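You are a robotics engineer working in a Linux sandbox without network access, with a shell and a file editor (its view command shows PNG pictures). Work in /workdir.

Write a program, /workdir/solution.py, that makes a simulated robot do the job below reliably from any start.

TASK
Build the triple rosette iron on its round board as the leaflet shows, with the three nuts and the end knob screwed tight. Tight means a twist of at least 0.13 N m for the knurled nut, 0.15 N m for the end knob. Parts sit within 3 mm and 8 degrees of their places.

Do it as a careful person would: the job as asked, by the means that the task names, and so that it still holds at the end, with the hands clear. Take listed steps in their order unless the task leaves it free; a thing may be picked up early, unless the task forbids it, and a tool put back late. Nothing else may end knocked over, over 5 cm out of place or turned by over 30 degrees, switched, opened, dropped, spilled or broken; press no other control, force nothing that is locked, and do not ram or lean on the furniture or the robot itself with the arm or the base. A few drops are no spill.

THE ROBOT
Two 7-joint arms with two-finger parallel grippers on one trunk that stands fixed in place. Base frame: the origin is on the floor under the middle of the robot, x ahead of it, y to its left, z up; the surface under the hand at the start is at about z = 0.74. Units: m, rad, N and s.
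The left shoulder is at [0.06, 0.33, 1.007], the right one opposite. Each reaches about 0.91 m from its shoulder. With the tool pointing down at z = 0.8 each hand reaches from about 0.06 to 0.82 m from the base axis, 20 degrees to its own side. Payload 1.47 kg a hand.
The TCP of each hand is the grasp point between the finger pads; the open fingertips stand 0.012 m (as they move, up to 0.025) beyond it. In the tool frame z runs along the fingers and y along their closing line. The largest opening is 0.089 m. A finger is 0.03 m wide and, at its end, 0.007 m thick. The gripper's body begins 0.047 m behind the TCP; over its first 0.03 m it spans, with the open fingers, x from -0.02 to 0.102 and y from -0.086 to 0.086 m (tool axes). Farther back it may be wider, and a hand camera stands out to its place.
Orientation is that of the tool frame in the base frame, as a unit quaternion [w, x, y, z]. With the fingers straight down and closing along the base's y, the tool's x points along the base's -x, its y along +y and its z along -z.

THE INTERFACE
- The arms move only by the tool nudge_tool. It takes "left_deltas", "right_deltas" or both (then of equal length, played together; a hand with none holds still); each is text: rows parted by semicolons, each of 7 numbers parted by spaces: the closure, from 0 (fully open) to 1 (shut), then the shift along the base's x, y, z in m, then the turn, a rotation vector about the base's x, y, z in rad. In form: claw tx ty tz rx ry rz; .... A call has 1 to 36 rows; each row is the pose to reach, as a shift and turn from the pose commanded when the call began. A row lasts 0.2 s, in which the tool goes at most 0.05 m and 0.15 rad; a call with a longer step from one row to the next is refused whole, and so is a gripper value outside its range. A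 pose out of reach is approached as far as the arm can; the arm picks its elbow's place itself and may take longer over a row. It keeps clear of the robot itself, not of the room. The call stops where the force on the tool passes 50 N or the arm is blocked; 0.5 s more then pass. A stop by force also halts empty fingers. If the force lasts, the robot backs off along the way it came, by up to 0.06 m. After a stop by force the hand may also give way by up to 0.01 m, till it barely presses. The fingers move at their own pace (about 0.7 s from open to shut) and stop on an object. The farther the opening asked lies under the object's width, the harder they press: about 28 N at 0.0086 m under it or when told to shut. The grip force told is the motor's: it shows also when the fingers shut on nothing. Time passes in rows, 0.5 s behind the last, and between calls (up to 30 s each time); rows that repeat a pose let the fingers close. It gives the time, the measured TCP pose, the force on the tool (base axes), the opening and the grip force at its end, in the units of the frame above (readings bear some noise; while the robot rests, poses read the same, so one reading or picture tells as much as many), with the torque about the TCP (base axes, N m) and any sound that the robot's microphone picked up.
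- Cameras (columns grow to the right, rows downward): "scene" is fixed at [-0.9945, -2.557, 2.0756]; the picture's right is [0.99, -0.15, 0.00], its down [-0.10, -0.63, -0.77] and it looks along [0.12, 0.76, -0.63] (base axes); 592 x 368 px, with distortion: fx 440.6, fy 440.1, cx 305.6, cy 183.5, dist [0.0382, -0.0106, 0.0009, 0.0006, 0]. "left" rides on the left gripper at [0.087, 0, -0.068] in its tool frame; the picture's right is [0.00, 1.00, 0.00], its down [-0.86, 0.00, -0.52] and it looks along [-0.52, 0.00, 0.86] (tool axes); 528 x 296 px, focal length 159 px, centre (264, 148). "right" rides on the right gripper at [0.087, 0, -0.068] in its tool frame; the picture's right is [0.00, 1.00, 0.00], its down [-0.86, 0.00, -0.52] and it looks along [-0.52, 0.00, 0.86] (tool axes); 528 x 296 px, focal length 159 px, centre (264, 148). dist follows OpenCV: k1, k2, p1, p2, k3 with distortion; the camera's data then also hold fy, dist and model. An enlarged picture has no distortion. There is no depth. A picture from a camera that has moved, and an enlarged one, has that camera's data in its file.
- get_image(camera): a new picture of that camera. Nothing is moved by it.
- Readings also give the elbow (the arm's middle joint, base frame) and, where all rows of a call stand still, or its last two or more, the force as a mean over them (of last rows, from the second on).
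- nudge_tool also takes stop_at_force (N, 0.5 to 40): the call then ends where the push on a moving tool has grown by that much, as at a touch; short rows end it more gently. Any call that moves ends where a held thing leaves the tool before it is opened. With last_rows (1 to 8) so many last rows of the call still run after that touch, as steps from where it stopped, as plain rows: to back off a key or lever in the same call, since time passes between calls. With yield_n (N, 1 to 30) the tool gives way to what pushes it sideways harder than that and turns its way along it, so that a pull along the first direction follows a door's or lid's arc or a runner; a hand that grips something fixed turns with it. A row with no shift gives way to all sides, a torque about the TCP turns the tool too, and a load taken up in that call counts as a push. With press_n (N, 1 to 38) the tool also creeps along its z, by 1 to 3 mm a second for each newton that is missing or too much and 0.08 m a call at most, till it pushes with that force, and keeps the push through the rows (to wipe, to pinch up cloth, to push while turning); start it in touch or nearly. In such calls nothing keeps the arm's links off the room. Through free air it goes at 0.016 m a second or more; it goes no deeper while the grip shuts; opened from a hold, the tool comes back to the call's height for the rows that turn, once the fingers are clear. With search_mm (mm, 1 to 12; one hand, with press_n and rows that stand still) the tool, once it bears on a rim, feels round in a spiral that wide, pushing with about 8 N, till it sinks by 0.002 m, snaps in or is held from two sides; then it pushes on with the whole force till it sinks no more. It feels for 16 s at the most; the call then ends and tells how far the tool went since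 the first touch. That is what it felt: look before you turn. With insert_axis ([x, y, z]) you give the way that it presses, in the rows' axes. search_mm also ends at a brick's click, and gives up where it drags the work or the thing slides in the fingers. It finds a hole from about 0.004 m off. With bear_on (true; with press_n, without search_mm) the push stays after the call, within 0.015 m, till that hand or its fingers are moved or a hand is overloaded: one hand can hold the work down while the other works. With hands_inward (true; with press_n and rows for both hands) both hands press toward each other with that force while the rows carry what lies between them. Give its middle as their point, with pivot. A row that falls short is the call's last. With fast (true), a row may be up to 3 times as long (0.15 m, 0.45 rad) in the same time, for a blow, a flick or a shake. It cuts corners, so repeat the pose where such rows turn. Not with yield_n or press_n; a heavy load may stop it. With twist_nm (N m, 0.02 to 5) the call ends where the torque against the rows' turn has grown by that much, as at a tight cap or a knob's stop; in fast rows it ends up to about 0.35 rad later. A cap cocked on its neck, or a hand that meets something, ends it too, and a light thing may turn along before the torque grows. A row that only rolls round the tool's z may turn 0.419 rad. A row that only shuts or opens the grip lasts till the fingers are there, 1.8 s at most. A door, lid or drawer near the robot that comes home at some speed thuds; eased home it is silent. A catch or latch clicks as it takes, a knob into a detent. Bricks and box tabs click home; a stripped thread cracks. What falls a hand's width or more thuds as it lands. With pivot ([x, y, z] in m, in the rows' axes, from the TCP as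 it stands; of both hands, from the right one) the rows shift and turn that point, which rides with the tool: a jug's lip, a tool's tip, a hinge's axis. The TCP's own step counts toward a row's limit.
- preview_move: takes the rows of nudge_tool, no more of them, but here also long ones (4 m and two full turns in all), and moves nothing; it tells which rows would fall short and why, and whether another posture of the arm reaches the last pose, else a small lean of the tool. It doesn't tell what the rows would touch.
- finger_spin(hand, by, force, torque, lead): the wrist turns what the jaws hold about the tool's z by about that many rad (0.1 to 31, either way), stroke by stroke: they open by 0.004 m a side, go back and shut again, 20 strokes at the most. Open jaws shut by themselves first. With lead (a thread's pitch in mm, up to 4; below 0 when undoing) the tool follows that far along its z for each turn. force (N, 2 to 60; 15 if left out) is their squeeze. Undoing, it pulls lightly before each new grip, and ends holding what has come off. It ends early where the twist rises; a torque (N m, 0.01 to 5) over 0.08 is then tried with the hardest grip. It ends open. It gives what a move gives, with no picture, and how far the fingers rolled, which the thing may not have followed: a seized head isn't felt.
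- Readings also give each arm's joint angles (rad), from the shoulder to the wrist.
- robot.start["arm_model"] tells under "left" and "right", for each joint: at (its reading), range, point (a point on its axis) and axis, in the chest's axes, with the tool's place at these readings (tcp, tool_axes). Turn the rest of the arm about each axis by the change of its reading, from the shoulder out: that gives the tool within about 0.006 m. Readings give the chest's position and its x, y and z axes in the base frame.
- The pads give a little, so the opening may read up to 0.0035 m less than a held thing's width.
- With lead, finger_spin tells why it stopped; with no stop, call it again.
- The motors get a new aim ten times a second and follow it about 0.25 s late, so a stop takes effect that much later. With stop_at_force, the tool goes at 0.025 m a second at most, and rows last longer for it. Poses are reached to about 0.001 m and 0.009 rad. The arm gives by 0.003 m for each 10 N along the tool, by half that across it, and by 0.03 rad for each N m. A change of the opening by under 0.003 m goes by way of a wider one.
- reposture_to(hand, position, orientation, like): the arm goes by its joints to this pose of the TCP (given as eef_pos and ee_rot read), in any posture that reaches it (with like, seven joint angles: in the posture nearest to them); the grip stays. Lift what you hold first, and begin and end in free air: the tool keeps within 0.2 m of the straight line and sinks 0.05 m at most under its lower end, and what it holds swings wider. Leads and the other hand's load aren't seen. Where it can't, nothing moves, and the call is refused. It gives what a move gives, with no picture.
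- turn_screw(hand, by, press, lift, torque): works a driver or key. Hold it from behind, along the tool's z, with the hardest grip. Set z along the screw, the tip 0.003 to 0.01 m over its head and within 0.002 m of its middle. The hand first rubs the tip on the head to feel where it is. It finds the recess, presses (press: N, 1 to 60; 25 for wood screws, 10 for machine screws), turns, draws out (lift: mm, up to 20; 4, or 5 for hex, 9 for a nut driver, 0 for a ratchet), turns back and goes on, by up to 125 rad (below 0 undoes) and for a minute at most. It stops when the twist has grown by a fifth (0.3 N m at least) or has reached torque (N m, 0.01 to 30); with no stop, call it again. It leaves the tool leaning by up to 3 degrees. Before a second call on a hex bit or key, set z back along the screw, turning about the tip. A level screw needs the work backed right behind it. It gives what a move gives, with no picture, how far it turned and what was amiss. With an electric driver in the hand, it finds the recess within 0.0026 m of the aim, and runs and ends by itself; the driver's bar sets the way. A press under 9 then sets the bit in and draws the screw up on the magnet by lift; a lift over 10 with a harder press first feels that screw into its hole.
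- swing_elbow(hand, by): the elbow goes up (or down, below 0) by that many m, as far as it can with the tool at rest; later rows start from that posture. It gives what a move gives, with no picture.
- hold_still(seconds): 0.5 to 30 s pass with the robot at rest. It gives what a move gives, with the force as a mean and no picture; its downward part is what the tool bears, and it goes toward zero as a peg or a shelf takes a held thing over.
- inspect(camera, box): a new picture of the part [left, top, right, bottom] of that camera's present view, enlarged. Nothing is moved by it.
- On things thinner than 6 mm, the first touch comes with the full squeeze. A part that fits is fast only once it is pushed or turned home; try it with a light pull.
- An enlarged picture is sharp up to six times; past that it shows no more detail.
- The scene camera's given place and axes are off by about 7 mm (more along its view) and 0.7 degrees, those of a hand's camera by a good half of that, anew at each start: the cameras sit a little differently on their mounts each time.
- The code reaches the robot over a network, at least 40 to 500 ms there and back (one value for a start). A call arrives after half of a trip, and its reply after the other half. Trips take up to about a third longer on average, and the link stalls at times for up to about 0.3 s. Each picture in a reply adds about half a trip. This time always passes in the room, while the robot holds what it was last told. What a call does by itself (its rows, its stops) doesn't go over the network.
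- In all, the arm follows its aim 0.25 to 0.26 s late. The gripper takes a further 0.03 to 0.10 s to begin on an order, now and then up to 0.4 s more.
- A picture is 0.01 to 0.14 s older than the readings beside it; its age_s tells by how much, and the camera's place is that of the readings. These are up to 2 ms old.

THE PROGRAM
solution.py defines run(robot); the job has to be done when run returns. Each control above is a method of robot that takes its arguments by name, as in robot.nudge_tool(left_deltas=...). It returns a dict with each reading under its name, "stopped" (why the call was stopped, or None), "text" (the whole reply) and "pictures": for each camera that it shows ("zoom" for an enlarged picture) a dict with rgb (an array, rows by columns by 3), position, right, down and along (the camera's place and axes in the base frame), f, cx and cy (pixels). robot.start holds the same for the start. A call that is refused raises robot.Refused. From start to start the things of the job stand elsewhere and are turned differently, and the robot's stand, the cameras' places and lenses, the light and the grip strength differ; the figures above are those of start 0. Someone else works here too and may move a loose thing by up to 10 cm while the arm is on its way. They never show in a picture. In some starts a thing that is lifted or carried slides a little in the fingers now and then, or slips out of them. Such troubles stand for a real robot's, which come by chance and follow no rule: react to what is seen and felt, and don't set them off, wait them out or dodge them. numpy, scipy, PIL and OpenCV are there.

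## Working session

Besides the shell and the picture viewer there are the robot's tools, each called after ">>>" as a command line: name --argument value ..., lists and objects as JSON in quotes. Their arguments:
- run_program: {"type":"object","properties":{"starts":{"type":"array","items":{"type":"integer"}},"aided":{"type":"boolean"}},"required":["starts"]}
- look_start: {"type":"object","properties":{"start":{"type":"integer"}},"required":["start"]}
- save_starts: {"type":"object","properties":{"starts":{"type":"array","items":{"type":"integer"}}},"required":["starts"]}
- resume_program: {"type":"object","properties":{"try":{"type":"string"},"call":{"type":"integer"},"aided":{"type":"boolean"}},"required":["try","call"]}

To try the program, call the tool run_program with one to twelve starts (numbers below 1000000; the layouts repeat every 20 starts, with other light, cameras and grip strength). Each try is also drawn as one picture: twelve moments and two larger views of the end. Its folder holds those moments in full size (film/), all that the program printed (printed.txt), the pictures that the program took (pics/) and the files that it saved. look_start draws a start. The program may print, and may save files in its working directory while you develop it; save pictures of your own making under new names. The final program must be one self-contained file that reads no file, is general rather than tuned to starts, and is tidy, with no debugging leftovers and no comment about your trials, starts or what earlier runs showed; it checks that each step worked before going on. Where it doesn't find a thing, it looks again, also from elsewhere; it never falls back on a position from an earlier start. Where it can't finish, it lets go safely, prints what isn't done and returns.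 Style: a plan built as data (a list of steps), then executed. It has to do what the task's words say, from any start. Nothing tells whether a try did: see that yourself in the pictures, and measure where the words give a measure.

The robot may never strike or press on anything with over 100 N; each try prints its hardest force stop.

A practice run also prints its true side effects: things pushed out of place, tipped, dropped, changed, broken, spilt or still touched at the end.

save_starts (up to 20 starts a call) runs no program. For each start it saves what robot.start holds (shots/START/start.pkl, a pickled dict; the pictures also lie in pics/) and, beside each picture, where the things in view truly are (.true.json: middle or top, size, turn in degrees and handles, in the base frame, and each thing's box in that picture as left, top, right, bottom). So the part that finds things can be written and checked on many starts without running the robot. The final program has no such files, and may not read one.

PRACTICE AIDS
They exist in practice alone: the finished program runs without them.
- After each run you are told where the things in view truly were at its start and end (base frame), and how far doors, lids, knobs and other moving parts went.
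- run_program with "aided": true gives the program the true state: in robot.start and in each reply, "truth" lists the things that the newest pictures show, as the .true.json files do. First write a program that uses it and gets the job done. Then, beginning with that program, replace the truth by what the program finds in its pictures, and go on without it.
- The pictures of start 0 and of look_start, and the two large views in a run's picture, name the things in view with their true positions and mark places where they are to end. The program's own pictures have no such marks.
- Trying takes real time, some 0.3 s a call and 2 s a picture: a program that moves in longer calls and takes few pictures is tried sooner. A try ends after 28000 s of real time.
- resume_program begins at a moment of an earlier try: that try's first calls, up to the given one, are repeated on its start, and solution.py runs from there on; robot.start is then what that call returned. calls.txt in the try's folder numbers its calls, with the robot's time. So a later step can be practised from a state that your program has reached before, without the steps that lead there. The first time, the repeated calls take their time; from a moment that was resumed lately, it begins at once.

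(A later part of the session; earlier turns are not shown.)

```bash
cd /workdir; cat dev/src/10_head.py dev/src/20_parts.py dev/src/30_view.py
```

```text
"""Assemble the triple rosette iron on its round board.

The hand cameras find the parts and are calibrated on the board's outlines. Each
part is measured before it is gripped, in the fingers, and after it is set down.
Lengths are in m, angles in rad; a pose is a 4 x 4 matrix in the base frame.
"""
import contextlib
import functools
import itertools
from collections import namedtuple
from dataclasses import dataclass, replace

import cv2
import numpy as np
from scipy import ndimage
from scipy.spatial.distance import cdist
from scipy.spatial.transform import Rotation

MM = 0.001
TURN = 2 * np.pi


class Trouble(Exception):
    """A step did not work; it may be tried again."""


class GaveUp(Exception):
    """The job cannot be finished."""


class Moved(Exception):
    """A part is no longer where it was seen, or has left the fingers."""

    def __init__(self, part):
        super().__init__(f"the {part.shape.name} is not where it was")
        self.part = part


# ------------------------------------------------------------------ poses

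def make_pose(position=(0, 0, 0), rotvec=(0, 0, 0)):
    pose = np.eye(4)
    pose[:3, :3] = Rotation.from_rotvec(rotvec).as_matrix()
    pose[:3, 3] = position
    return pose


def upright(x=0.0, y=0.0, z=0.0, yaw=0.0):
    return make_pose((x, y, z), (0, 0, yaw))


def tool_pose(position, yaw, lean=0.0):
    """The fingers point down, leaning toward the camera's side by `lean`."""
    return upright(*position, yaw) @ make_pose(rotvec=(0, np.pi + lean, 0))


def shifted(pose, x=0.0, y=0.0, z=0.0):
    return upright(x, y, z) @ pose


def turned(pose, angle, about=None):
    """The pose turned about the vertical through its own origin, or through that of another pose."""
    origin = (pose if about is None else about)[:3, 3]
    return upright(*origin, angle) @ upright(*-origin) @ pose


def inverse(pose):
    return np.linalg.inv(pose)


def apply(pose, points):
    return np.asarray(points) @ pose[:3, :3].T + pose[:3, 3]


def rotvec_between(start, end):
    return Rotation.from_matrix(end[:3, :3] @ start[:3, :3].T).as_rotvec()


def yaw_of(pose):
    return np.arctan2(-pose[0, 1], pose[1, 1])


def tilt_of(pose):
    return np.arccos(min(1.0, abs(pose[2, 2])))


def wrap(angle, period=TURN):
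    return (angle + period / 2) % period - period / 2


def apart(a, b):
    """The level distance between two poses."""
    return np.linalg.norm(a[:2, 3] - b[:2, 3])


def unit(vectors):
    return vectors / (np.linalg.norm(vectors, axis=-1, keepdims=True) + 1e-12)


def direction(angle):
    return np.stack([np.cos(angle), np.sin(angle)], -1)


# ------------------------------------------------------------------ the parts

BOARD_TOP = 0.021
BOARD_RADIUS = 0.1
SEAT_RADIUS = 0.0542
RIM_HEIGHT = 0.0168
HUB_HEIGHT = 0.024
STUD_HEIGHT = 0.038
ARM_THICKNESS = 0.003
COLLAR_HEIGHT = 0.042
STEM_HEIGHT = 0.144
PITCH = 0.001
NUT_WINDOW = (0.2, 0.86)  # the rod passes between palm and camera at these angles from the tool's x

# An edge is known by the channel (red, green, blue, whiteness) that falls from its inside to its outside.
RED_RISES, GREEN_RISES = (-1, 0, 0, 0), (0, -1, 0, 0)
WHITE_FALLS, ANY_CHANGE = (0, 0, 0, 1), (0, 0, 0, 0)
BRASS, WOOD = (0.55, 1.1), (0.25, 0.58)


def arc(radius, start=0.0, end=TURN, centre=(0, 0)):
    count = max(12, int(abs(end - start) * radius / (2 * MM)))
    return np.array(centre) + radius * direction(np.linspace(start, end, count + 1))


def segment(start, end):
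    return np.linspace(start, end, int(np.linalg.norm(np.subtract(end, start)) / (2 * MM)) + 2)


def all_round(curves, count, phase=0.0):
    return [curve @ upright(yaw=phase + k * TURN / count)[:2, :2].T for k in range(count) for curve in curves]


def petals(count, offset, radius):
    """The wall and the spokes of a mould made of round petals."""
    half = np.pi / count
    notch = (offset * np.cos(half) + np.sqrt(radius ** 2 - (offset * np.sin(half)) ** 2)) * direction(half)
    span = 0.88 * np.arctan2(notch[1], notch[0] - offset)
    return (all_round([arc(radius, -span, span, (offset, 0))], count, np.pi / 6),
            all_round([segment(0.008 * direction(half), 0.92 * notch)], count, np.pi / 6))


def heart():
    """The wall and the spokes of the heart; its point lies toward -x."""
    lobe = arc(0.01493, -0.9, 2.295, (0.0075, 0.0129))
    half = [lobe, segment(lobe[-1], (-0.0285, 0.0006))]
    spoke = segment(0.0078 * direction(2.295), 0.018 * direction(2.295))
    return half + [curve[::-1] * (1, -1) for curve in half], [spoke, spoke * (1, -1), segment((0.008, 0), (0.014, 0))]


def edges(curves, height, look, ridge=0.0):
    """Rows of point, tangent, look and ridge half-width; the inside lies to a curve's left."""
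    curves = [curve if curve.shape[1] == 3 else np.column_stack([curve, np.full(len(curve), height)]) for curve in curves]
    starts, ends = np.vstack([curve[:-1] for curve in curves]), np.vstack([curve[1:] for curve in curves])
    return np.column_stack([(starts + ends) / 2, unit(ends - starts), np.tile((*look, ridge), (len(starts), 1))])


def edges_at(rows, pose):
    return np.column_stack([apply(pose, rows[:, :3]), rows[:, 3:6] @ pose[:3, :3].T, rows[:, 6:]])


def rings(*circles):
    """Points on these circles (radius, height)."""
    return np.vstack([edges([arc(radius)], height, ANY_CHANGE)[:, :3] for radius, height in circles])


@dataclass(eq=False)
class Shape:
    """A kind of part, standing on z = 0 with its axis along z."""

    name: str
    rows: np.ndarray  # the edges on its upper side
    body: list  # the cylinders (radius, top) that it fills
    period: float = 0.0  # the turn after which it looks the same; 0 if it is round
    hull: np.ndarray = None  # the points whose hull is its silhouette, if it is known by that
    silhouette: tuple = ANY_CHANGE
    hues: tuple = ()  # the range of its hue, from 0 for red to 1 for yellow; none if it is black
    core: float = 0.0  # how far round its middle it hides the table at least
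    roughness: float = 0.35 * MM  # how far its edges may stray from these
    least_quality: float = 0.65  # the share of its edges that a sighting must show
    hold: float = 0.0  # the height of the fingertips that hold it
    width: float = 0.0  # its width between the fingers
    thread: float = 0.0  # how far above its seat its thread begins
    stroke: float = 0.0  # how far the wrist turns it at a time
    torque: float = 0.0  # the twist at which it is tight
    underside: np.ndarray = None  # the edges on its lower side
    rests: tuple = ()  # the tilts at which it may lie after a fall
    barrel: tuple = ()  # the heights between which the fingers can take it then
    slack: float = 0.0  # the tilt from which it rights itself
    tilt = 0.0

    def __post_init__(self):
        self.radius = max(radius for radius, _ in self.body)
        self.height = max(top for _, top in self.body)
        self.kind, self.rest = self, np.eye(4)

    def tilted(self, tilt):
        """This kind of part as it lies tilted toward x, with the middle of its barrel over the origin."""
        kind = self.kind
        rest = make_pose(rotvec=(0, tilt, 0)) @ upright(z=-np.mean(kind.barrel))
        rest = shifted(rest, z=-apply(rest, kind.hull)[:, 2].min())
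        hull = apply(rest, kind.hull)
        shape = replace(kind, rows=edges_at(kind.rows, rest), underside=edges_at(kind.underside, rest), hull=hull,
                        body=[(np.hypot(*hull[:, :2].T).max(), hull[:, 2].max())], period=TURN * (tilt < np.pi), hold=0.003)
        shape.kind, shape.rest, shape.tilt = kind, rest, tilt
        return shape

    def edges(self, view, pose):
        """The edges to be expected in this view."""
        if self.hull is None:
            return self.rows
        corners = self.hull[cv2.convexHull(view.project(apply(pose, self.hull)).astype(np.float32),
                                           clockwise=True, returnPoints=False).ravel()]
        sides = [segment(start, end) for start, end in zip(corners, np.roll(corners, -1, 0))]
        facing = unit(apply(inverse(pose @ self.rest), view.camera[:3, 3]))[2]
        face = [self.rows] if facing > 0.3 else [self.underside] if facing < -0.3 and self.rests else []
        return np.vstack(face + [edges(sides, 0, self.silhouette)])

    def box(self, pose, margin=0.0):
        """Points that bound the part's edges, for framing a picture."""
        top = (self.rows if self.hull is None else np.vstack([self.rows[:, :3], self.hull]))[:, 2].max()
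        return apply(pose, rings((self.radius + margin, 0), (self.radius + margin, top)))


def mould(name, wall, spokes, period):
    return Shape(name, edges(wall + spokes, RIM_HEIGHT, WHITE_FALLS, 0.0008),
                 [(0.03, RIM_HEIGHT), (0.0064, HUB_HEIGHT), (0.003, STUD_HEIGHT)], period,
                 core=0.0015, hold=0.026, width=0.006)


OUTLINES = [heart(), petals(6, 0.018, 0.01), petals(4, 0.01555, 0.0124)]
HEART = mould("heart mould", *OUTLINES[0], TURN)
FLOWER = mould("flower mould", *OUTLINES[1], TURN / 6)
CLOVER = mould("clover mould", *OUTLINES[2], TURN / 4)
MOULDS = [HEART, FLOWER, CLOVER]
SEATS = [upright(yaw=k * TURN / 3) @ upright(SEAT_RADIUS, 0, BOARD_TOP) for k in range(3)]
MARKS = [edges_at(edges(wall, 0, RED_RISES), seat) for (wall, _), seat in zip(OUTLINES, SEATS)]
BOARD = Shape("board", np.vstack(MARKS), [(BOARD_RADIUS, 0.029)], TURN, core=0.085, least_quality=0.45)

ARM_SIDES = [segment((0.014, -0.008), (0.058, -0.008)), segment((0.062, -0.004), (0.062, 0.004)),
             segment((0.058, 0.008), (0.014, 0.008))]
STEM = Shape("stem", edges(all_round(ARM_SIDES, 3), ARM_THICKNESS, WHITE_FALLS),
             [(0.063, 0.01), (0.008, STEM_HEIGHT)], TURN / 3, core=0.006, least_quality=0.7, hold=0.11, width=0.008)
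NUT = Shape("nut", edges([arc(0.01115), arc(0.0042)], 0.0147, ANY_CHANGE), [(0.0115, 0.015)],
            hull=rings((0.0066, 0), (0.01125, 0.0052), (0.01125, 0.0145)), hues=BRASS, roughness=0.5 * MM,
            hold=0.006, width=0.0225, thread=0.0068, stroke=NUT_WINDOW[1] - NUT_WINDOW[0], torque=0.13,
            underside=edges([arc(0.0066)] * 3 + [arc(0.004)], 0, ANY_CHANGE),
            rests=(0.85, np.pi / 2, np.pi), barrel=(0.0052, 0.0145), slack=0.27)
GUARD = Shape("heat guard", edges([arc(0.0098), arc(0.0058)], 0.014, ANY_CHANGE), [(0.024, 0.003), (0.01, 0.014)],
              hull=rings((0.0238, 0.0005), (0.0238, 0.0022)), hues=BRASS, hold=0.005, width=0.02)
GRIP = Shape("wooden grip", edges([arc(0.0115), arc(0.0058)], 0.08, ANY_CHANGE), [(0.014, 0.08)],
             hull=rings((0.0115, 0), (0.0126, 0.0015), (0.014, 0.04), (0.0126, 0.0785), (0.0115, 0.08)),
             hues=WOOD, least_quality=0.6, hold=0.042, width=0.0275,
             underside=edges([arc(0.0115), arc(0.0058)], 0, ANY_CHANGE),
             rests=(np.pi / 2,), barrel=(0.039, 0.041), slack=0.04)
KNOB = Shape("end knob", edges([arc(0.0095)], 0.021, ANY_CHANGE)[:1], [(0.014, 0.021)],
             hull=rings((0.0137, 0), (0.0137, 0.0158), (0.0095, 0.0208)), silhouette=GREEN_RISES, roughness=0.7 * MM,
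             least_quality=0.72, hold=0.004, width=0.0275, thread=0.007, stroke=1.6, torque=0.15,
             underside=edges([arc(0.005)] * 2, 0, ANY_CHANGE),
             rests=(np.pi / 2, np.pi), barrel=(0, 0.0158), slack=0.27)

# ------------------------------------------------------------------ the gripper

FULL_OPENING = 0.0889
PICTURE_SIZE = np.array([528, 296])
NOMINAL_MOUNT = make_pose((0.087, 0, -0.068), (0, -0.5434, 0)) @ upright(yaw=np.pi / 2)


def fingertip(opening):
    """How far the fingertips stand beyond the TCP; the fingers swing on links."""
    return np.sqrt(0.055 ** 2 - (0.009 - opening / 2) ** 2) - 0.03


def finger_boxes(opening):
    """Boxes (x, y and z ranges in the tool frame) around fingers, links and palm."""
    half, tip = opening / 2, fingertip(opening)
    boxes = [((-0.022, 0.022), (-0.054, 0.054), (-0.078, -0.044)), ((-0.03, 0.03), (-0.054, 0.054), (-0.1, -0.078))]
    for side in (-1, 1):
        boxes += [((-0.016, 0.016), (side * half, side * (half + 0.008)), (tip - 0.02, tip)),
                  ((-0.017, 0.017), (side * half, side * (half + 0.015)), (tip - 0.06, tip - 0.019)),
                  ((-0.017, 0.017), (side * half, side * (half + 0.026)), (-0.05, tip - 0.039)),
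                  ((-0.01, 0.01), (side * 0.03, side * (0.056 + 0.7 * half)), (-0.08, tip - 0.058))]
    return boxes


def filled(boxes, spacing):
    """Points throughout these boxes."""
    return np.array([point for box in boxes for point in itertools.product(
        *(np.linspace(a, b, int(np.ceil(abs(b - a) / step)) + 1) for (a, b), step in zip(box, spacing)))])


@functools.cache
def gripper_points(opening):
    """Points that fill the fingers, the body with its side box, the camera on its boom, and the wrist."""
    body = [((-0.038, 0.038), (-0.052, 0.052), (-0.16, -0.1)), ((-0.058, -0.03), (-0.025, 0.025), (-0.118, -0.08)),
            ((0.075, 0.105), (-0.022, 0.022), (-0.098, -0.064)), ((0.036, 0.075), (-0.007, 0.007), (-0.12, -0.095))]
    wrist = [((-0.05, 0.05), (-0.05, 0.05), (-0.3, -0.16))]
    return np.vstack([filled(finger_boxes(opening) + body, (0.011, 0.011, 0.022)), filled(wrist, (0.034, 0.034, 0.047))])


# ------------------------------------------------------------------ pictures

class View:
    """A hand camera's picture. Its place follows from the tool's pose and the camera's mount."""

    def __init__(self, picture, hand):
        self.hand, self.tool, self.opening = hand, hand.pose.copy(), hand.opening
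        self.rgb = np.asarray(picture["rgb"])
        self.focal, self.centre = picture["f"], np.array([picture["cx"], picture["cy"]])
        smooth = cv2.GaussianBlur(self.rgb.astype(np.float32), (0, 0), 0.7)
        self.channels = np.dstack([smooth, 1.5 * smooth.min(2) - 0.5 * smooth.max(2)])
        red, green, blue = smooth.transpose(2, 0, 1)
        self.bare = (green > 1.07 * red + 1) & (green > 1.03 * blue) & (blue > 0.45 * green)
        light = np.median(green[self.bare] if self.bare.any() else green)
        self.dark = (green < 0.62 * light) & (green < 1.2 * red + 4) & (red < 1.3 * green + 6)
        self.unhidden = np.ones(self.rgb.shape[:2], np.float32)
        for box in finger_boxes(self.opening):
            corners = self.project(apply(self.tool, list(itertools.product(*box))))
            cv2.fillConvexPoly(self.unhidden, cv2.convexHull(corners.clip(-9999, 9999).astype(np.int32)), 0)
        self.unhidden = cv2.erode(self.unhidden, np.ones((9, 9)), borderValue=0)

    @property
    def camera(self):
        return self.tool @ self.hand.mount

    def project(self, points):
        local = apply(inverse(self.camera), points)
        return self.centre + self.focal * local[..., :2] / np.maximum(local[..., 2:], 0.005)

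    def point_at(self, pixel, height):
        """Where the ray through a pixel meets the level plane at that height."""
        ray = self.camera[:3, :3] @ np.append((np.asarray(pixel) - self.centre) / self.focal, 1)
        return self.camera[:3, 3] + ray * (height - self.camera[2, 3]) / ray[2]

    def pixels_per_metre(self, point):
        return self.focal / max(apply(inverse(self.camera), point)[2], 0.02)

    @staticmethod
    def sample(image, pixels, border=cv2.BORDER_REPLICATE):
        image, pixels = np.asarray(image, np.float32), np.asarray(pixels - 0.5, np.float32)
        return cv2.remap(image, pixels, None, cv2.INTER_LINEAR, borderMode=border)

    def shows(self, pixels):
        """Whether a grid of pixels lies in the picture and clear of the fingers."""
        return self.sample(self.unhidden, pixels, cv2.BORDER_CONSTANT) > 0.99
```

```bash
cd /workdir; cat dev/src/35_track.py dev/src/40_scene.py
```

```text
# ------------------------------------------------------------------ measuring by edges

ON_TABLE = np.array([4 * MM, 4 * MM, 0, 0, 0, 0.12])
PROBES = np.random.default_rng(0).uniform(-1, 1, (4000, 6))


def edge_profiles(view, rows, reach):
    """For the visible edge points: rows, pixels, normals, offsets along the normals and the edge strength there."""
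    rows = rows[view.shows(view.project(rows[None, :, :3]))[0]]
    if len(rows) < 12:
        raise Trouble("the part is out of sight")
    points, tangents, looks = rows[:, :3], rows[:, 3:6], rows[:, 6:10]
    pixels = view.project(points)
    normals = unit(view.project(points + 0.1 * MM * tangents) - pixels)[:, ::-1] * (-1, 1)
    beside = view.project(points + rows[:, 10:] * np.cross(tangents, (0, 0, 1))) - pixels
    half = np.abs((beside * normals).sum(1))[:, None]
    offsets = np.arange(-round(2 * reach), round(2 * reach) + 1) / 2

    def across(shift):
        return pixels[:, None] + normals[:, None] * (offsets + shift)[..., None]

    def fall(shift):
        return view.sample(view.channels, across(shift - 1)) - view.sample(view.channels, across(shift + 1))

    outer = fall(half)
    strength = (outer * looks[:, None]).sum(2).clip(0)
    if half.any():
        inner = (-fall(-half) * looks[:, None]).sum(2).clip(0)
        strength = np.where(half > 0, np.sqrt(strength * inner), strength)
    strength = np.where(looks.any(1)[:, None], strength, np.linalg.norm(outer[..., :3], axis=2) / 1.5)
    brightness = view.sample(view.channels, across(0 * half))[..., 1].mean(1, keepdims=True)
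    return rows, pixels, normals, offsets, view.shows(across(half)) * strength / (brightness + 30)


def match_edges(view, rows, reach):
    """The edge nearest to each expected point: points, pixels found, normals, and weights from 0 to 1."""
    rows, pixels, normals, offsets, strength = edge_profiles(view, rows, reach + 0.5)
    before, peak, after = strength[:, :-2], strength[:, 1:-1], strength[:, 2:]
    merit = peak * (peak >= before) * (peak > after) * np.exp(-0.5 * (offsets[1:-1] / reach) ** 2)
    best = np.arange(len(rows)), merit.argmax(1)
    between = 0.5 * (before - after)[best] / np.minimum((before - 2 * peak + after)[best], -1e-9)
    found = offsets[1:-1][best[1]] + 0.5 * between.clip(-1, 1)
    weights = np.clip((peak[best] * (merit[best] > 0) - 0.025) / 0.06, 0, 1)
    return rows[:, :3], pixels + normals * found[:, None], normals, weights


def jacobian(function, values):
    middle = function(values)
    return middle, np.column_stack([(function(values + 1e-6 * step) - middle) / 1e-6 for step in np.eye(len(values))])


def solve(misfit, values, spread, weights, tolerance, rounds=3):
    """Robust least squares; the values are expected within `spread` of zero."""
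    for _ in range(rounds):
        errors, slopes = jacobian(misfit, values)
        weighted = slopes.T * weights / (1 + (errors / tolerance) ** 2)
        prior = 1 / np.maximum(spread, 1e-7) ** 2
        values = values - np.linalg.solve(weighted @ slopes + np.diag(prior), weighted @ errors + prior * values)
    return values


def track(view, shape, guess, spread, frame=None, firmness=1.0):
    """Fit a shape to the picture's edges; gives its pose and the share of its edges that were found.

    It may lie off the guess by `spread`: shifts along and turns about the axes of `frame`.
    """
    frame = upright(*guess[:3, 3]) if frame is None else frame
    spread = np.array(spread) * (1, 1, 1, 1, 1, shape.period > 0)
    inside = inverse(frame) @ guess
    scale = view.pixels_per_metre(guess[:3, 3])
    tolerance = max(1.0, shape.roughness * scale)

    def posed(change):
        return frame @ make_pose(change[:3], change[3:]) @ inside

    def expected(change):
        return edges_at(shape.edges(view, posed(change)), posed(change))

    def misfit_of(change, points, pixels, normals):
        own = apply(inverse(posed(change)), points)
        return lambda other: ((view.project(apply(posed(other), own)) - pixels) * normals).sum(1)

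    change = np.zeros(6)
    span = scale * (np.linalg.norm(spread[:3]) + np.linalg.norm(spread[3:]) * shape.radius)
    for share in (1, 0.5, 0.25, 0.12):
        rows, pixels, normals, offsets, strength = edge_profiles(view, expected(change), min(70, share * span + 2))
        strength = ndimage.gaussian_filter1d(strength ** 2 / (strength ** 2 + 0.01), max(1, share * span / 6), axis=1)
        slopes = jacobian(misfit_of(change, rows[:, :3], pixels, normals), change)[1]
        trials = np.vstack([np.zeros(6), PROBES * spread * share])
        index = np.rint(2 * (trials @ slopes.T - offsets[0])).astype(int).clip(0, len(offsets) - 1)
        change = change + trials[strength[np.arange(len(rows)), index].sum(1).argmax()]
    for reach in (3, 2, 1.5, 1.5):
        points, pixels, normals, weights = match_edges(view, expected(change), reach * tolerance)
        misfit = misfit_of(change, points, pixels, normals)
        change = solve(misfit, change, spread / firmness, weights / tolerance ** 2, reach * tolerance / 2)
    return posed(change), float(np.mean(weights * (np.abs(misfit(change)) < 1.2 * tolerance)))


# ------------------------------------------------------------------ finding

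def from_above(view, image, height, pitch):
    """The picture as it lies on a level plane: the values, which of them are seen, and the grid's corner."""
    corners = np.array([view.point_at(PICTURE_SIZE * share, height)[:2] for share in itertools.product((0, 1), repeat=2)])
    low, high = (np.clip(bound, view.camera[:2, 3] - 0.5, view.camera[:2, 3] + 0.5) for bound in (corners.min(0), corners.max(0)))
    x, y = np.meshgrid(*(np.arange(a - 0.04, b + 0.04, pitch) for a, b in zip(low, high)))
    pixels = view.project(np.dstack([x, y, np.full_like(x, height)]))
    return view.sample(image, pixels), view.shows(pixels), low - 0.04


def by_pattern(view, shape, table):
    """Likely poses of a part whose edges lie in one plane: it stands free, and its edges match at some yaw."""
    height, look, ridge = shape.rows[0, 2], shape.rows[0, 6:10], shape.rows[0, 10]
    pitch = MM if ridge else 2 * MM
    tone = np.log(np.maximum(view.channels @ np.abs(look), 0) + 30) * look.sum()
    level, seen, corner = from_above(view, np.dstack([tone, view.bare]), table + height, pitch)
    tone, bare = level[..., 0], seen & (level[..., 1] > 0.5)
    if ridge:
        layers = [np.tanh(8 * (cv2.GaussianBlur(tone, (0, 0), 0.8) - cv2.GaussianBlur(tone, (0, 0), 2.5)))]
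    else:
        slopes = np.gradient(cv2.GaussianBlur(tone, (0, 0), 1))[::-1]
        layers = [slope / (np.hypot(*slopes) + 0.04) for slope in slopes]

    def around(image, cells, points):
        columns, lines = np.rint(points[:, :2] / pitch).astype(int).T
        return image.ravel().take(cells[:, None] + lines * seen.shape[1] + columns, mode="clip")

    cells = np.flatnonzero(seen & (ndimage.distance_transform_edt(~bare) * pitch > shape.core))
    ring = (shape.radius + 0.009) * direction(np.arange(24) * TURN / 24)
    cells = cells[around(bare, cells, ring).sum(1) > 0.52 * np.maximum(around(seen, cells, ring).sum(1), 12)]
    layers = [(layer * seen).astype(np.float32) for layer in layers]
    yaws = np.arange(0, shape.period, 2.4 * pitch / shape.radius)
    scores = np.zeros((len(cells), len(yaws)))
    for column, yaw in enumerate(yaws):
        rows = edges_at(shape.rows, upright(yaw=yaw))
        for layer, weights in zip(layers, [np.ones(len(rows))] if ridge else [-rows[:, 4], rows[:, 3]]):
            scores[:, column] += around(layer, cells, rows) @ weights.astype(np.float32) / len(rows)
    places, poses = corner + pitch * np.column_stack(np.divmod(cells, seen.shape[1])[::-1]), []
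    while len(poses) < 3 and scores.max(initial=0) > 0.3:
        cell, column = np.unravel_index(scores.argmax(), scores.shape)
        poses.append(upright(*places[cell], table, yaws[column]))
        scores[np.linalg.norm(places - places[cell], axis=1) < shape.radius] = 0
    return poses


def by_colour(view, shape, table):
    """Likely poses of a round part: patches of its colour and about its size."""
    red, green, blue, _ = view.channels.transpose(2, 0, 1)
    mask = (red - blue > np.minimum(0.3 * green + 4, 30)) & (red > 0.88 * green) if shape.hues else view.dark
    hue = (green - blue) / np.maximum(red - blue, 1)
    labels, _ = ndimage.label(ndimage.binary_fill_holes(mask & (view.unhidden > 0)))
    poses = []
    for label in np.flatnonzero(np.bincount(labels.ravel())[1:] > 25) + 1:
        patch = labels == label
        if shape.hues and not (shape.hues[0] < np.median(hue[patch & mask]) < shape.hues[1]
                               and np.percentile((red - blue)[patch], 75) > 45):
            continue
        middle = view.point_at(np.argwhere(patch).mean(0)[::-1] + 0.5, table + shape.hull[:, 2].mean())
        fits = []
        for yaw in np.arange(0, shape.period, 0.005 / shape.radius) if shape.period else [0]:
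            pose = upright(*middle[:2], table, yaw)
            outline = cv2.convexHull(view.project(apply(pose, np.vstack([shape.hull, shape.rows[:, :3]]))).astype(np.float32))
            if 0.5 < patch.sum() / cv2.contourArea(outline) < 1.45:
                cover = cv2.fillConvexPoly(np.zeros(patch.shape, np.uint8), outline.astype(np.int32), 1) > 0
                fits.append(((cover & patch).sum() / (cover | patch).sum(), pose))
        poses += [pose for overlap, pose in fits if overlap > 0.85 * max(fit[0] for fit in fits)]
    return poses


def bare_share(view, shape, pose):
    """How much of a ring around the part is bare table."""
    ring = rings((shape.radius + 0.009, 0))
    pixels = view.project(apply(pose, ring))[None]
    bare = view.sample(view.bare, pixels)[view.shows(pixels)]
    return bare.sum() / max(len(bare), len(ring) / 2)


def agreement(view, shape, pose):
    """The share of its edges that a part shows in a view, at very nearly this pose."""
    try:
        return track(view, shape, pose, (0.5 * MM, 0.5 * MM, 0, 0, 0, 0.04), firmness=3)[1]
    except Trouble:
        return 0.0


def sightings(view, shape, table, vacant):
    """Parts of this shape at vacant places of the table, as (quality, pose)."""
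    found = []
    for guess in (by_pattern if shape.hull is None else by_colour)(view, shape, table):
        if not vacant(shape, guess) or bare_share(view, shape, guess) < 0.35:
            continue
        try:
            pose, quality = track(view, shape, guess, ON_TABLE * (1, 1, 0, 0, 0, 0.03 / shape.radius))
        except Trouble:
            continue
        shown = view.shows(view.project(apply(pose, shape.edges(view, pose)[None, :, :3]))).mean()
        if shown > 0.6 and quality > 0.4:
            found.append((quality * shown, pose))
    return sorted(found, key=lambda item: -item[0])


# ------------------------------------------------------------------ the scene

KIT = [BOARD, HEART, FLOWER, CLOVER, STEM, NUT, NUT, NUT, GUARD, GRIP, KNOB]
KIT_RANGE = 0.58  # things farther from the board belong to other work
CELL = 0.01


class Part:
    """A part of the kit: its pose where it was last seen, if it is known, and its seat once it is on the board."""

    def __init__(self, shape):
        self.shape, self.pose, self.seat = shape, None, None
        self.seen_in, self.last_place = None, None

    def lose(self):
        self.pose, self.last_place = None, self.pose[:3, 3]

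    @property
    def lost(self):
        return self.pose is None and self.last_place is not None

    def columns(self):
        x, y, z = self.pose[:3, 3]
        if self.shape is STEM:
            tips = apply(self.pose, [(*reach * direction(k * TURN / 3), 0) for k in range(3) for reach in (0.02, 0.037, 0.054)])
            return [(*tip[:2], 0.01, z + ARM_THICKNESS) for tip in tips] + [(x, y, 0.006, z + STEM_HEIGHT)]
        return [(x, y, radius, z + top) for radius, top in self.shape.body]


class Scene:
    """The kit's parts, and all else on the table as upright columns (x, y, radius, top)."""

    def __init__(self, table):
        self.table, self.parts = table, [Part(shape) for shape in KIT]
        self.board = self.parts[0]
        self.clutter, self.bare = np.zeros((0, 4)), np.zeros((0, 2))

    def known(self):
        return [part for part in self.parts if part.pose is not None]

    def missing(self):
        return [part for part in self.parts if part.pose is None]

    def fitted(self):
        return [part for part in self.parts if part.seat is not None]

    def set_board(self, pose):
        self.board.pose = pose
        for part in self.fitted():
            part.pose = pose @ part.seat

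    def vacant(self, shape, pose):
        """Whether a part of the kit may stand here: around the board, and not where it or another one is known."""
        if self.board.pose is not None and apart(pose, self.board.pose) > KIT_RANGE:
            return False
        return all(apart(pose, part.pose) > (0.03 if part.shape.kind is shape.kind else
                                             0.75 * max(shape.kind.radius, part.shape.kind.radius)) for part in self.known())

    def find_missing(self, views):
        """Give the missing parts their best sightings, where no other part stands."""
        for shape in dict.fromkeys(part.shape for part in self.missing()):
            found = [(quality, pose, view) for view in views for quality, pose in sightings(view, shape, self.table, self.vacant)]
            for quality, pose, view in sorted(found, key=lambda item: -item[0]):
                wanted = [part for part in self.missing() if part.shape is shape]
                if wanted and self.vacant(shape, pose) and quality > shape.least_quality:
                    wanted[0].pose, wanted[0].seen_in = pose, view

    def strays(self, views, kind):
        """Parts of this kind, standing or fallen: (shape, pose), the likeliest in all views first.

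        Where there was clutter before, only a clear sighting of a standing part counts.
        """
        found = []
        for view, shape in itertools.product(views, [kind] + [kind.tilted(tilt) for tilt in kind.rests]):
            for quality, pose in sightings(view, shape, self.table, self.vacant)[:3]:
                cluttered = cdist(pose[None, :2, 3], self.clutter[:, :2]).min(initial=1) < CELL
                if shape is kind and quality > shape.least_quality or not cluttered and quality > 0.85 * shape.least_quality:
                    found.append((sum(agreement(other, shape, pose) for other in views), shape, pose))
        return [item[1:] for item in sorted(found, key=lambda item: -item[0])]

    def put(self, part, shape, pose):
        """Take note of where a part is now; clutter that was taken to be there was the part itself."""
        part.shape, part.pose = shape, pose
        distances = np.linalg.norm(self.clutter[:, :2] - pose[:2, 3], axis=1)
        if distances.min(initial=1) < CELL and not shape.tilt:
            self.clutter = self.clutter[distances > shape.radius + 2 * CELL]

    def map_clutter(self, views):
        """Whatever hides the table in every view is taken as tall, save a black flat lid and a leaflet that leans back."""
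        x, y = np.meshgrid(np.arange(0.1, 1.1, CELL / 2), np.arange(-0.8, 0.6, CELL / 2), indexing="ij")
        seen, green, bare, dark = np.zeros((4, *x.shape), bool)
        for view in views:
            kit = np.zeros(view.bare.shape, np.float32)
            for part in self.known():
                for radius, top in part.shape.body:
                    rim = [(*point, z) for point in arc(radius + 0.008) for z in (0, top + 0.005)]
                    cv2.fillConvexPoly(kit, cv2.convexHull(view.project(apply(part.pose, rim)).astype(np.int32)), 1)
            pixels = view.project(np.dstack([x, y, np.full_like(x, self.table)]))
            shown = view.shows(pixels)
            seen |= shown
            green |= shown & (view.sample(view.bare, pixels) > 0.5)
            dark |= shown & (view.sample(view.dark, pixels) > 0.5)
            bare |= green | shown & (view.sample(kit, pixels) > 0.5)
        labels, _ = ndimage.label(ndimage.binary_opening(green, iterations=2))
        top = labels == np.bincount(labels[labels > 0], minlength=2).argmax()
        outline = cv2.boxPoints(cv2.minAreaRect(np.argwhere(top)[:, ::-1].astype(np.int32))).round().astype(np.int32)
        inside = ndimage.binary_erosion(cv2.fillConvexPoly(np.zeros(x.shape, np.uint8), outline, 1), iterations=4)
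        labels, count = ndimage.label(ndimage.binary_opening(inside & seen & ~bare))
        heights = np.where(labels > 0, 0.135, 0)
        for label in range(1, count + 1):
            patch = labels == label
            if patch.sum() * (CELL / 2) ** 2 > 0.006 and dark[patch].mean() > 0.85:
                heights[patch] = 0.03
            elif np.ptp(y[patch]) > 0.2:
                front = ndimage.minimum_filter1d(np.where(patch, x, 9).min(0), 13)
                heights[patch] = np.clip(0.04 + 2.6 * (x - front), 0, 0.275)[patch]
        heights = ndimage.maximum_filter(heights, 2)[::2, ::2]
        cells = np.dstack([x, y])[::2, ::2]
        self.clutter = np.column_stack([cells[heights > 0], np.full((heights > 0).sum(), 0.6 * CELL),
                                        self.table + heights[heights > 0]])
        self.bare = cells[ndimage.binary_erosion(inside & bare, iterations=8)[::2, ::2]]

    def columns(self, points, without):
        columns = np.vstack([self.clutter] + [part.columns() for part in self.known() if part not in without])
        beyond = np.maximum(points[:, :2].min(0) - columns[:, :2], columns[:, :2] - points[:, :2].max(0)).max(1)
        columns = columns[beyond < columns[:, 2] + 0.05]
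        return cdist(points[:, :2], columns[:, :2]) - columns[:, 2], columns[:, 3] - points[:, 2:]

    def clearance(self, points, without=()):
        """How far the points keep from the obstacles, up to 0.05."""
        beside, under = self.columns(points, without)
        return np.maximum(beside, -under).min(initial=0.05)

    def free_spots(self, part):
        """Places on the table with room for this part, the open ones near the board first."""
        spots = self.bare[(np.rint(self.bare / CELL) % 3 == 0).all(1)]
        beside, _ = self.columns(np.column_stack([spots, np.zeros(len(spots))]), [part])
        room = beside.min(1) - part.shape.radius
        order = np.argsort(0.2 * np.linalg.norm(spots - self.board.pose[:2, 3], axis=1) - room.clip(0, 0.08))
        return spots[order][room[order] > 0.03]

    def lift_needed(self, points, margin, without=()):
        """How far the points must rise to keep that margin."""
        beside, under = self.columns(points, without)
        return max((under + margin)[beside < margin].max(initial=0), self.table + margin - points[:, 2].min())
```

```bash
cd /workdir; cat dev/src/50_hand.py dev/src/55_strokes.py
```

```text
# ------------------------------------------------------------------ the hands

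WRIST_POINTS = filled([[(-0.05, 0.05)] * 3], [0.05] * 3)
UP = np.array([0, 0, 1.0])
LEAST_BEND = 0.3  # a straighter wrist makes the arm swing round
# The wrist's place, how much farther the arm could stretch, and the wrist's last two joints.
Posture = namedtuple("Posture", "wrist spare bend roll")


def thinned(path, step):
    """The path after its first pose, without the poses that a row of this length can pass over."""
    kept = path[:1]
    for pose, following in zip(path[1:], path[2:]):
        ahead, aside = following[:3, 3] - kept[-1][:3, 3], pose[:3, 3] - kept[-1][:3, 3]
        straight = np.linalg.norm(np.cross(unit(ahead), aside)) < 2 * MM
        if not straight or np.linalg.norm(ahead) > step or np.linalg.norm(rotvec_between(kept[-1], following)) > 0.14:
            kept.append(pose)
    return kept[1:] + path[-1:]


class Hand:
    """One arm with its gripper and camera."""

    def __init__(self, robot, side):
        self.robot, self.side = robot, side
        self.mount = NOMINAL_MOUNT.copy()
        self.closure = 0.0
        self.held, self.inside, self.width = None, np.eye(4), 0.0
        self.read(robot.start)
        model = robot.start["arm_model"][side]
        joints = np.array(model["point"])
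        self.shoulder = joints[1] + robot.start["chest position"]
        self.outward = np.sign(self.shoulder[1])
        self.upper_arm, self.forearm = np.linalg.norm(joints[[3, 4]] - joints[[1, 3]], axis=1)
        self.droop = np.arccos(abs(unit(joints[4] - joints[3]) @ model["axis"][4]))
        wrist = np.array(model["tcp"]) - joints[5]
        self.hand_length = wrist @ model["tool_axes"][2]
        self.wrist_offset = np.sqrt(wrist @ wrist - self.hand_length ** 2)
        self.roll_sign = -np.sign(np.dot(model["axis"][6], model["tool_axes"][2]))
        self.roll_limit = model["range"][6][1]

    def read(self, reply):
        w, x, y, z = reply[self.side + "_ee_rot"]
        self.pose = make_pose(reply[self.side + "_eef_pos"], Rotation.from_quat([x, y, z, w]).as_rotvec())
        self.opening = reply[self.side + "_width"]
        self.joints = reply[self.side + "_joint angles"]
        self.force = np.array(reply.get(self.side + "_mean force", reply[self.side + "_ft_force"]))
        self.reply = reply
        return reply

    # -- what the arm can reach

    def azimuth(self, pose):
        x, y = pose[:2, 3] - self.shoulder[:2]
        return np.arctan2(y, x)

    def posture(self, pose):
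        """How the arm stands at a pose, with its elbow up."""
        axis = pose[:3, 2]
        wrist = back = pose[:3, 3] - self.hand_length * axis
        for _ in range(3):
            away = wrist - self.shoulder
            distance, level = np.linalg.norm(away), unit(away * (1, 1, 0))
            cosine = (self.forearm ** 2 + distance ** 2 - self.upper_arm ** 2) / (2 * self.forearm * distance)
            dip = np.arccos(min(1, cosine)) + self.droop - np.arcsin(away[2] / distance)
            forearm = np.cos(dip) * level - np.sin(dip) * UP
            side = -np.sign(axis @ (np.sin(dip) * level + np.cos(dip) * UP))
            offset = side * unit(forearm - (forearm @ axis) * axis)
            wrist = back - self.wrist_offset * offset
        return Posture(wrist, self.upper_arm + self.forearm - np.linalg.norm(wrist - self.shoulder),
                       side * np.arccos(forearm @ axis), self.roll_sign * np.arctan2(offset @ pose[:3, 1], offset @ pose[:3, 0]))

    def roll_at(self, pose, near=0.06):
        """The wrist's last joint at a pose. The elbow's share in it is known only near the hand."""
        share = self.joints[6] - self.posture(self.pose).roll if apart(pose, self.pose) < near else 0
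        return wrap(self.posture(pose).roll + share)

    def reaches(self, pose, spare_roll=0.6):
        posture = self.posture(pose)
        clear_of_trunk = posture.wrist[0] > 0.22 or self.outward * posture.wrist[1] > 0.15
        return (0.012 < posture.spare < 0.45 and posture.bend > LEAST_BEND and clear_of_trunk
                and abs(self.roll_at(pose)) < self.roll_limit - spare_roll)

    def wound_up(self):
        """Whether the arm has strayed into a posture from which it does not get everywhere."""
        flipped = self.joints[5] < -0.1 and self.posture(self.pose).bend > 0
        return (flipped or abs(self.joints[4]) > 2.4 or max(abs(self.joints[0]), abs(self.joints[2])) > 2.9
                or self.reply[self.side + "_elbow"][2] < self.shoulder[2] - 0.02)

    def unbent(self, pose):
        """The pose, leaning no more than keeps the wrist bent."""
        while pose[2, 0] > 0.05 and self.posture(pose).bend < LEAST_BEND:
            pose = pose @ make_pose(rotvec=(0, -0.05, 0))
        return pose

    def eased(self, pose):
        """The pose, turned away from the end of the wrist's roll."""
        roll = self.roll_at(pose)
        return turned(pose, self.roll_sign * (np.clip(roll, -2.4, 2.4) - roll))

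    def drawn_in(self, pose):
        """The pose, moved toward the shoulder as far as the arm needs."""
        for _ in range(40):
            if self.posture(pose).spare > 0.008:
                break
            pose = shifted(pose, *-0.006 * direction(self.azimuth(pose)))
        return pose

    def yaw_change(self, goal):
        """The turn to the goal's yaw, the way round that the wrist allows."""
        about = self.roll_sign * (self.roll_at(goal, np.inf) - self.joints[6]) + self.azimuth(goal) - self.azimuth(self.pose)
        return about + wrap(yaw_of(goal) - yaw_of(self.pose) - about)

    def points(self, pose, opening):
        """Points that fill the hand and the wrist at this pose."""
        return np.vstack([apply(pose, gripper_points(round(opening, 3))), self.posture(pose).wrist + WRIST_POINTS])

    def points_with_load(self, pose):
        points = [self.points(pose, self.opening)]
        if self.held:
            base = [(*share * point, 0) for point in arc(self.held.shape.radius)[::4] for share in (0.4, 0.7, 1)]
            points.append(apply(pose @ self.inside, base))
        return np.vstack(points)

    # -- moving

    def command(self, control, **arguments):
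        """Call one of the robot's controls; a part that leaves the fingers is noticed."""
        try:
            self.read(control(**arguments))
        except self.robot.Refused as refusal:
            raise Trouble(f"the {self.side} hand's move was refused: {refusal}") from refusal
        if self.held and not self.grips():
            part, self.held = self.held, None
            part.pose, part.seat = self.pose @ self.inside, None
            note("LOST", part.shape.name, part.pose[:3, 3], self.opening, self.reply["stopped"])
            raise Moved(part)
        return self.reply

    def send(self, rows, **options):
        """Play rows of (shift, turn) or (shift, turn, closure)."""
        text = "; ".join(" ".join(f"{value:.5f}" for value in (*(row[2:] or [self.closure]), *row[0], *row[1]))
                         for row in rows)
        return self.command(self.robot.nudge_tool, **{self.side + "_deltas": text}, **options)

    def raise_elbow(self):
        with contextlib.suppress(Trouble):
            self.command(self.robot.swing_elbow, hand=self.side, by=0.3)

    def reposture(self, goal):
        """Go by the joints to a goal ahead of the shoulder, with the elbow up, if the robot finds a way."""
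        x, y, z, w = Rotation.from_matrix(goal[:3, :3]).as_quat().tolist()
        with contextlib.suppress(Trouble):
            self.command(self.robot.reposture_to, hand=self.side, position=goal[:3, 3].tolist(),
                         orientation=[w, x, y, z], like=[0, 0, 0, 1.8, 0, 1.3, 0])

    def grips(self):
        return abs(self.opening - self.width) < 0.004

    @staticmethod
    def line(start, goal, turn=None, step=0.04):
        """Poses along a straight line, each a row's step from the last."""
        if turn is None:
            turn = wrap(yaw_of(goal) - yaw_of(start))
        shift, rest = goal[:3, 3] - start[:3, 3], rotvec_between(turned(start, turn), goal)
        rest = upright(yaw=-turn)[:3, :3] @ rest
        count = int(max(np.linalg.norm(shift) / step, np.hypot(turn, np.linalg.norm(rest)) / 0.135)) + 1
        poses = []
        for share in np.arange(1, count + 1) / count:
            pose = upright(yaw=turn * share) @ make_pose(rotvec=rest * share) @ start
            pose[:3, 3] = start[:3, 3] + shift * share
            poses.append(pose)
        return poses

    def follow(self, path, rest=3, **options):
        """Go through the poses and rest at the last; tells whether a force stopped the hand."""
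        path, aim = list(path) + [path[-1]] * rest, self.pose
        while path:
            count = 1
            while count < min(36, len(path)) and np.linalg.norm(rotvec_between(aim, path[count])) < 2.9:
                count += 1
            reply = self.send([(pose[:3, 3] - aim[:3, 3], rotvec_between(aim, pose)) for pose in path[:count]],
                              **options)
            if reply["stopped"]:
                note("stopped", reply["stopped"][:150])
                return True
            aim, path = path[count - 1], path[count:]
            if "out of reach" in reply["text"] and np.abs(self.pose - aim).max() > 0.01:
                raise Trouble(f"the {self.side} hand falls short")
        return False

    def go(self, path, **options):
        if self.follow(path, **options):
            raise Trouble(f"the {self.side} hand was stopped on its way: {self.reply['stopped']}")

    def move(self, goal):
        self.go(self.line(self.pose, goal))

    def settle(self, goal):
        """Go to the goal and take out what the arm misses it by."""
        for _ in range(5):
            self.move(goal)
            if apart(self.pose, goal) < 0.4 * MM and np.linalg.norm(rotvec_between(self.pose, goal)) < 0.008:
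                break

    def lower(self, depth, force):
        """Go straight down until a touch; tells whether there was one."""
        return self.follow(self.line(self.pose, shifted(self.pose, z=-depth), step=0.004), rest=2, stop_at_force=force)

    def set_opening(self, opening, rest=2):
        self.closure = float(np.clip(1 - opening / FULL_OPENING, 0, 1))
        self.send([(np.zeros(3), np.zeros(3))] * (1 + rest))

    def release(self):
        self.held = None
        self.set_opening(self.width + 0.012, rest=3)

    # -- looking

    def look(self, points):
        """An enlarged picture that holds these points."""
        whole = self.robot.start["pictures"][self.side]
        local = apply(inverse(self.pose @ self.mount), points)
        pixels = np.array([whole["cx"], whole["cy"]]) + whole["f"] * local[:, :2] / np.maximum(local[:, 2:], 0.02)
        low, high = pixels.min(0).clip(0, PICTURE_SIZE), pixels.max(0).clip(0, PICTURE_SIZE)
        size = PICTURE_SIZE * np.clip(((high - low) / PICTURE_SIZE).max(), 1 / 6, 1)
        corner = np.clip((low + high - size) / 2, 0, PICTURE_SIZE - size)
        box = [int(round(value)) for value in (*corner, *(corner + size))]
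        return View(self.robot.inspect(camera=self.side, box=box)["pictures"]["zoom"], self)


# ------------------------------------------------------------------ screwing

def sweep(start, end, pace, depth, closure):
    """Stations (angle, depth, closure) of one sweep of the wrist; the last one is at rest."""
    angles = np.linspace(start, end, int(np.ceil(abs(end - start) / pace)) + 1)
    return [(angle, depth, closure) for angle in (*angles[1:], end)]


class Strokes:
    """Turns a nut or knob as fingers do: shut, turn, open, turn back. A tightening stroke begins at `home`."""

    def __init__(self, hand, home, shape):
        self.hand, self.home = hand, home
        self.span, self.opening = shape.stroke, shape.width + 0.009
        self.apart = 1 - self.opening / FULL_OPENING

    def play(self, angle, stations, **options):
        """From this angle on, go through the stations and end with open fingers; tells whether the twist stopped it."""
        hand = self.hand
        hand.move(turned(self.home, -angle))
        rows = [((0, 0, -depth), (0, 0, -angle), closure) for angle, depth, closure in stations]
        stopped = hand.send(rows, **options)["stopped"]
        note("play", len(stations), options, hand.pose[:3, 3], wrap(yaw_of(self.home) - yaw_of(hand.pose)), hand.reply[hand.side + "_torque"][2], hand.opening, hand.reply[hand.side + "_grip_force"], (stopped or "")[:18], _truth_of(hand))
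        if stopped:
            hand.set_opening(self.opening, rest=1)
        return bool(stopped)

    def catch_thread(self):
        """Give the part, still held as it was set on, its first stroke, and let go."""
        hand, axis = self.hand, self.hand.pose @ self.hand.inside
        angles = np.linspace(0, self.span, int(self.span / 0.12) + 2)
        hand.go([shifted(turned(hand.pose, -angle, axis), z=-0.002) for angle in angles])
        hand.held = None
        hand.set_opening(self.opening)

    def run_down(self, angle):
        """Quick strokes, through this angle at most."""
        forth = [(0, 0, 1), *sweep(0, self.span, 0.41, 0, 1), (self.span, 0, self.apart)]
        back = sweep(self.span, 0, 0.41, 0, self.apart)
        left = int(angle / self.span)
        while left > 0:
            count = min(left, (36 + len(back)) // len(forth + back))
            left -= count
            if self.play(0, (forth + back) * (count - 1) + forth, twist_nm=0.13):
                break

    def turn_lightly(self, angle):
        """Turn by this angle, either way, without bearing down."""
        self.play(max(0, -angle), [(0, 0, 1), *sweep(0, angle, 0.1, 0, 1), (angle, 0, self.apart)])

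    def turn_bearing(self, twist, depth, pace):
        """One stroke that bears down, aiming `depth` too low; tells whether it met the twist."""
        return self.play(0, [(0, 0, 1), (0, depth, 1), (0, depth, 1), *sweep(0, self.span, pace, depth, 1),
                             (self.span, 0, 1), (self.span, 0, 1), (self.span, 0, self.apart)], twist_nm=twist)
```

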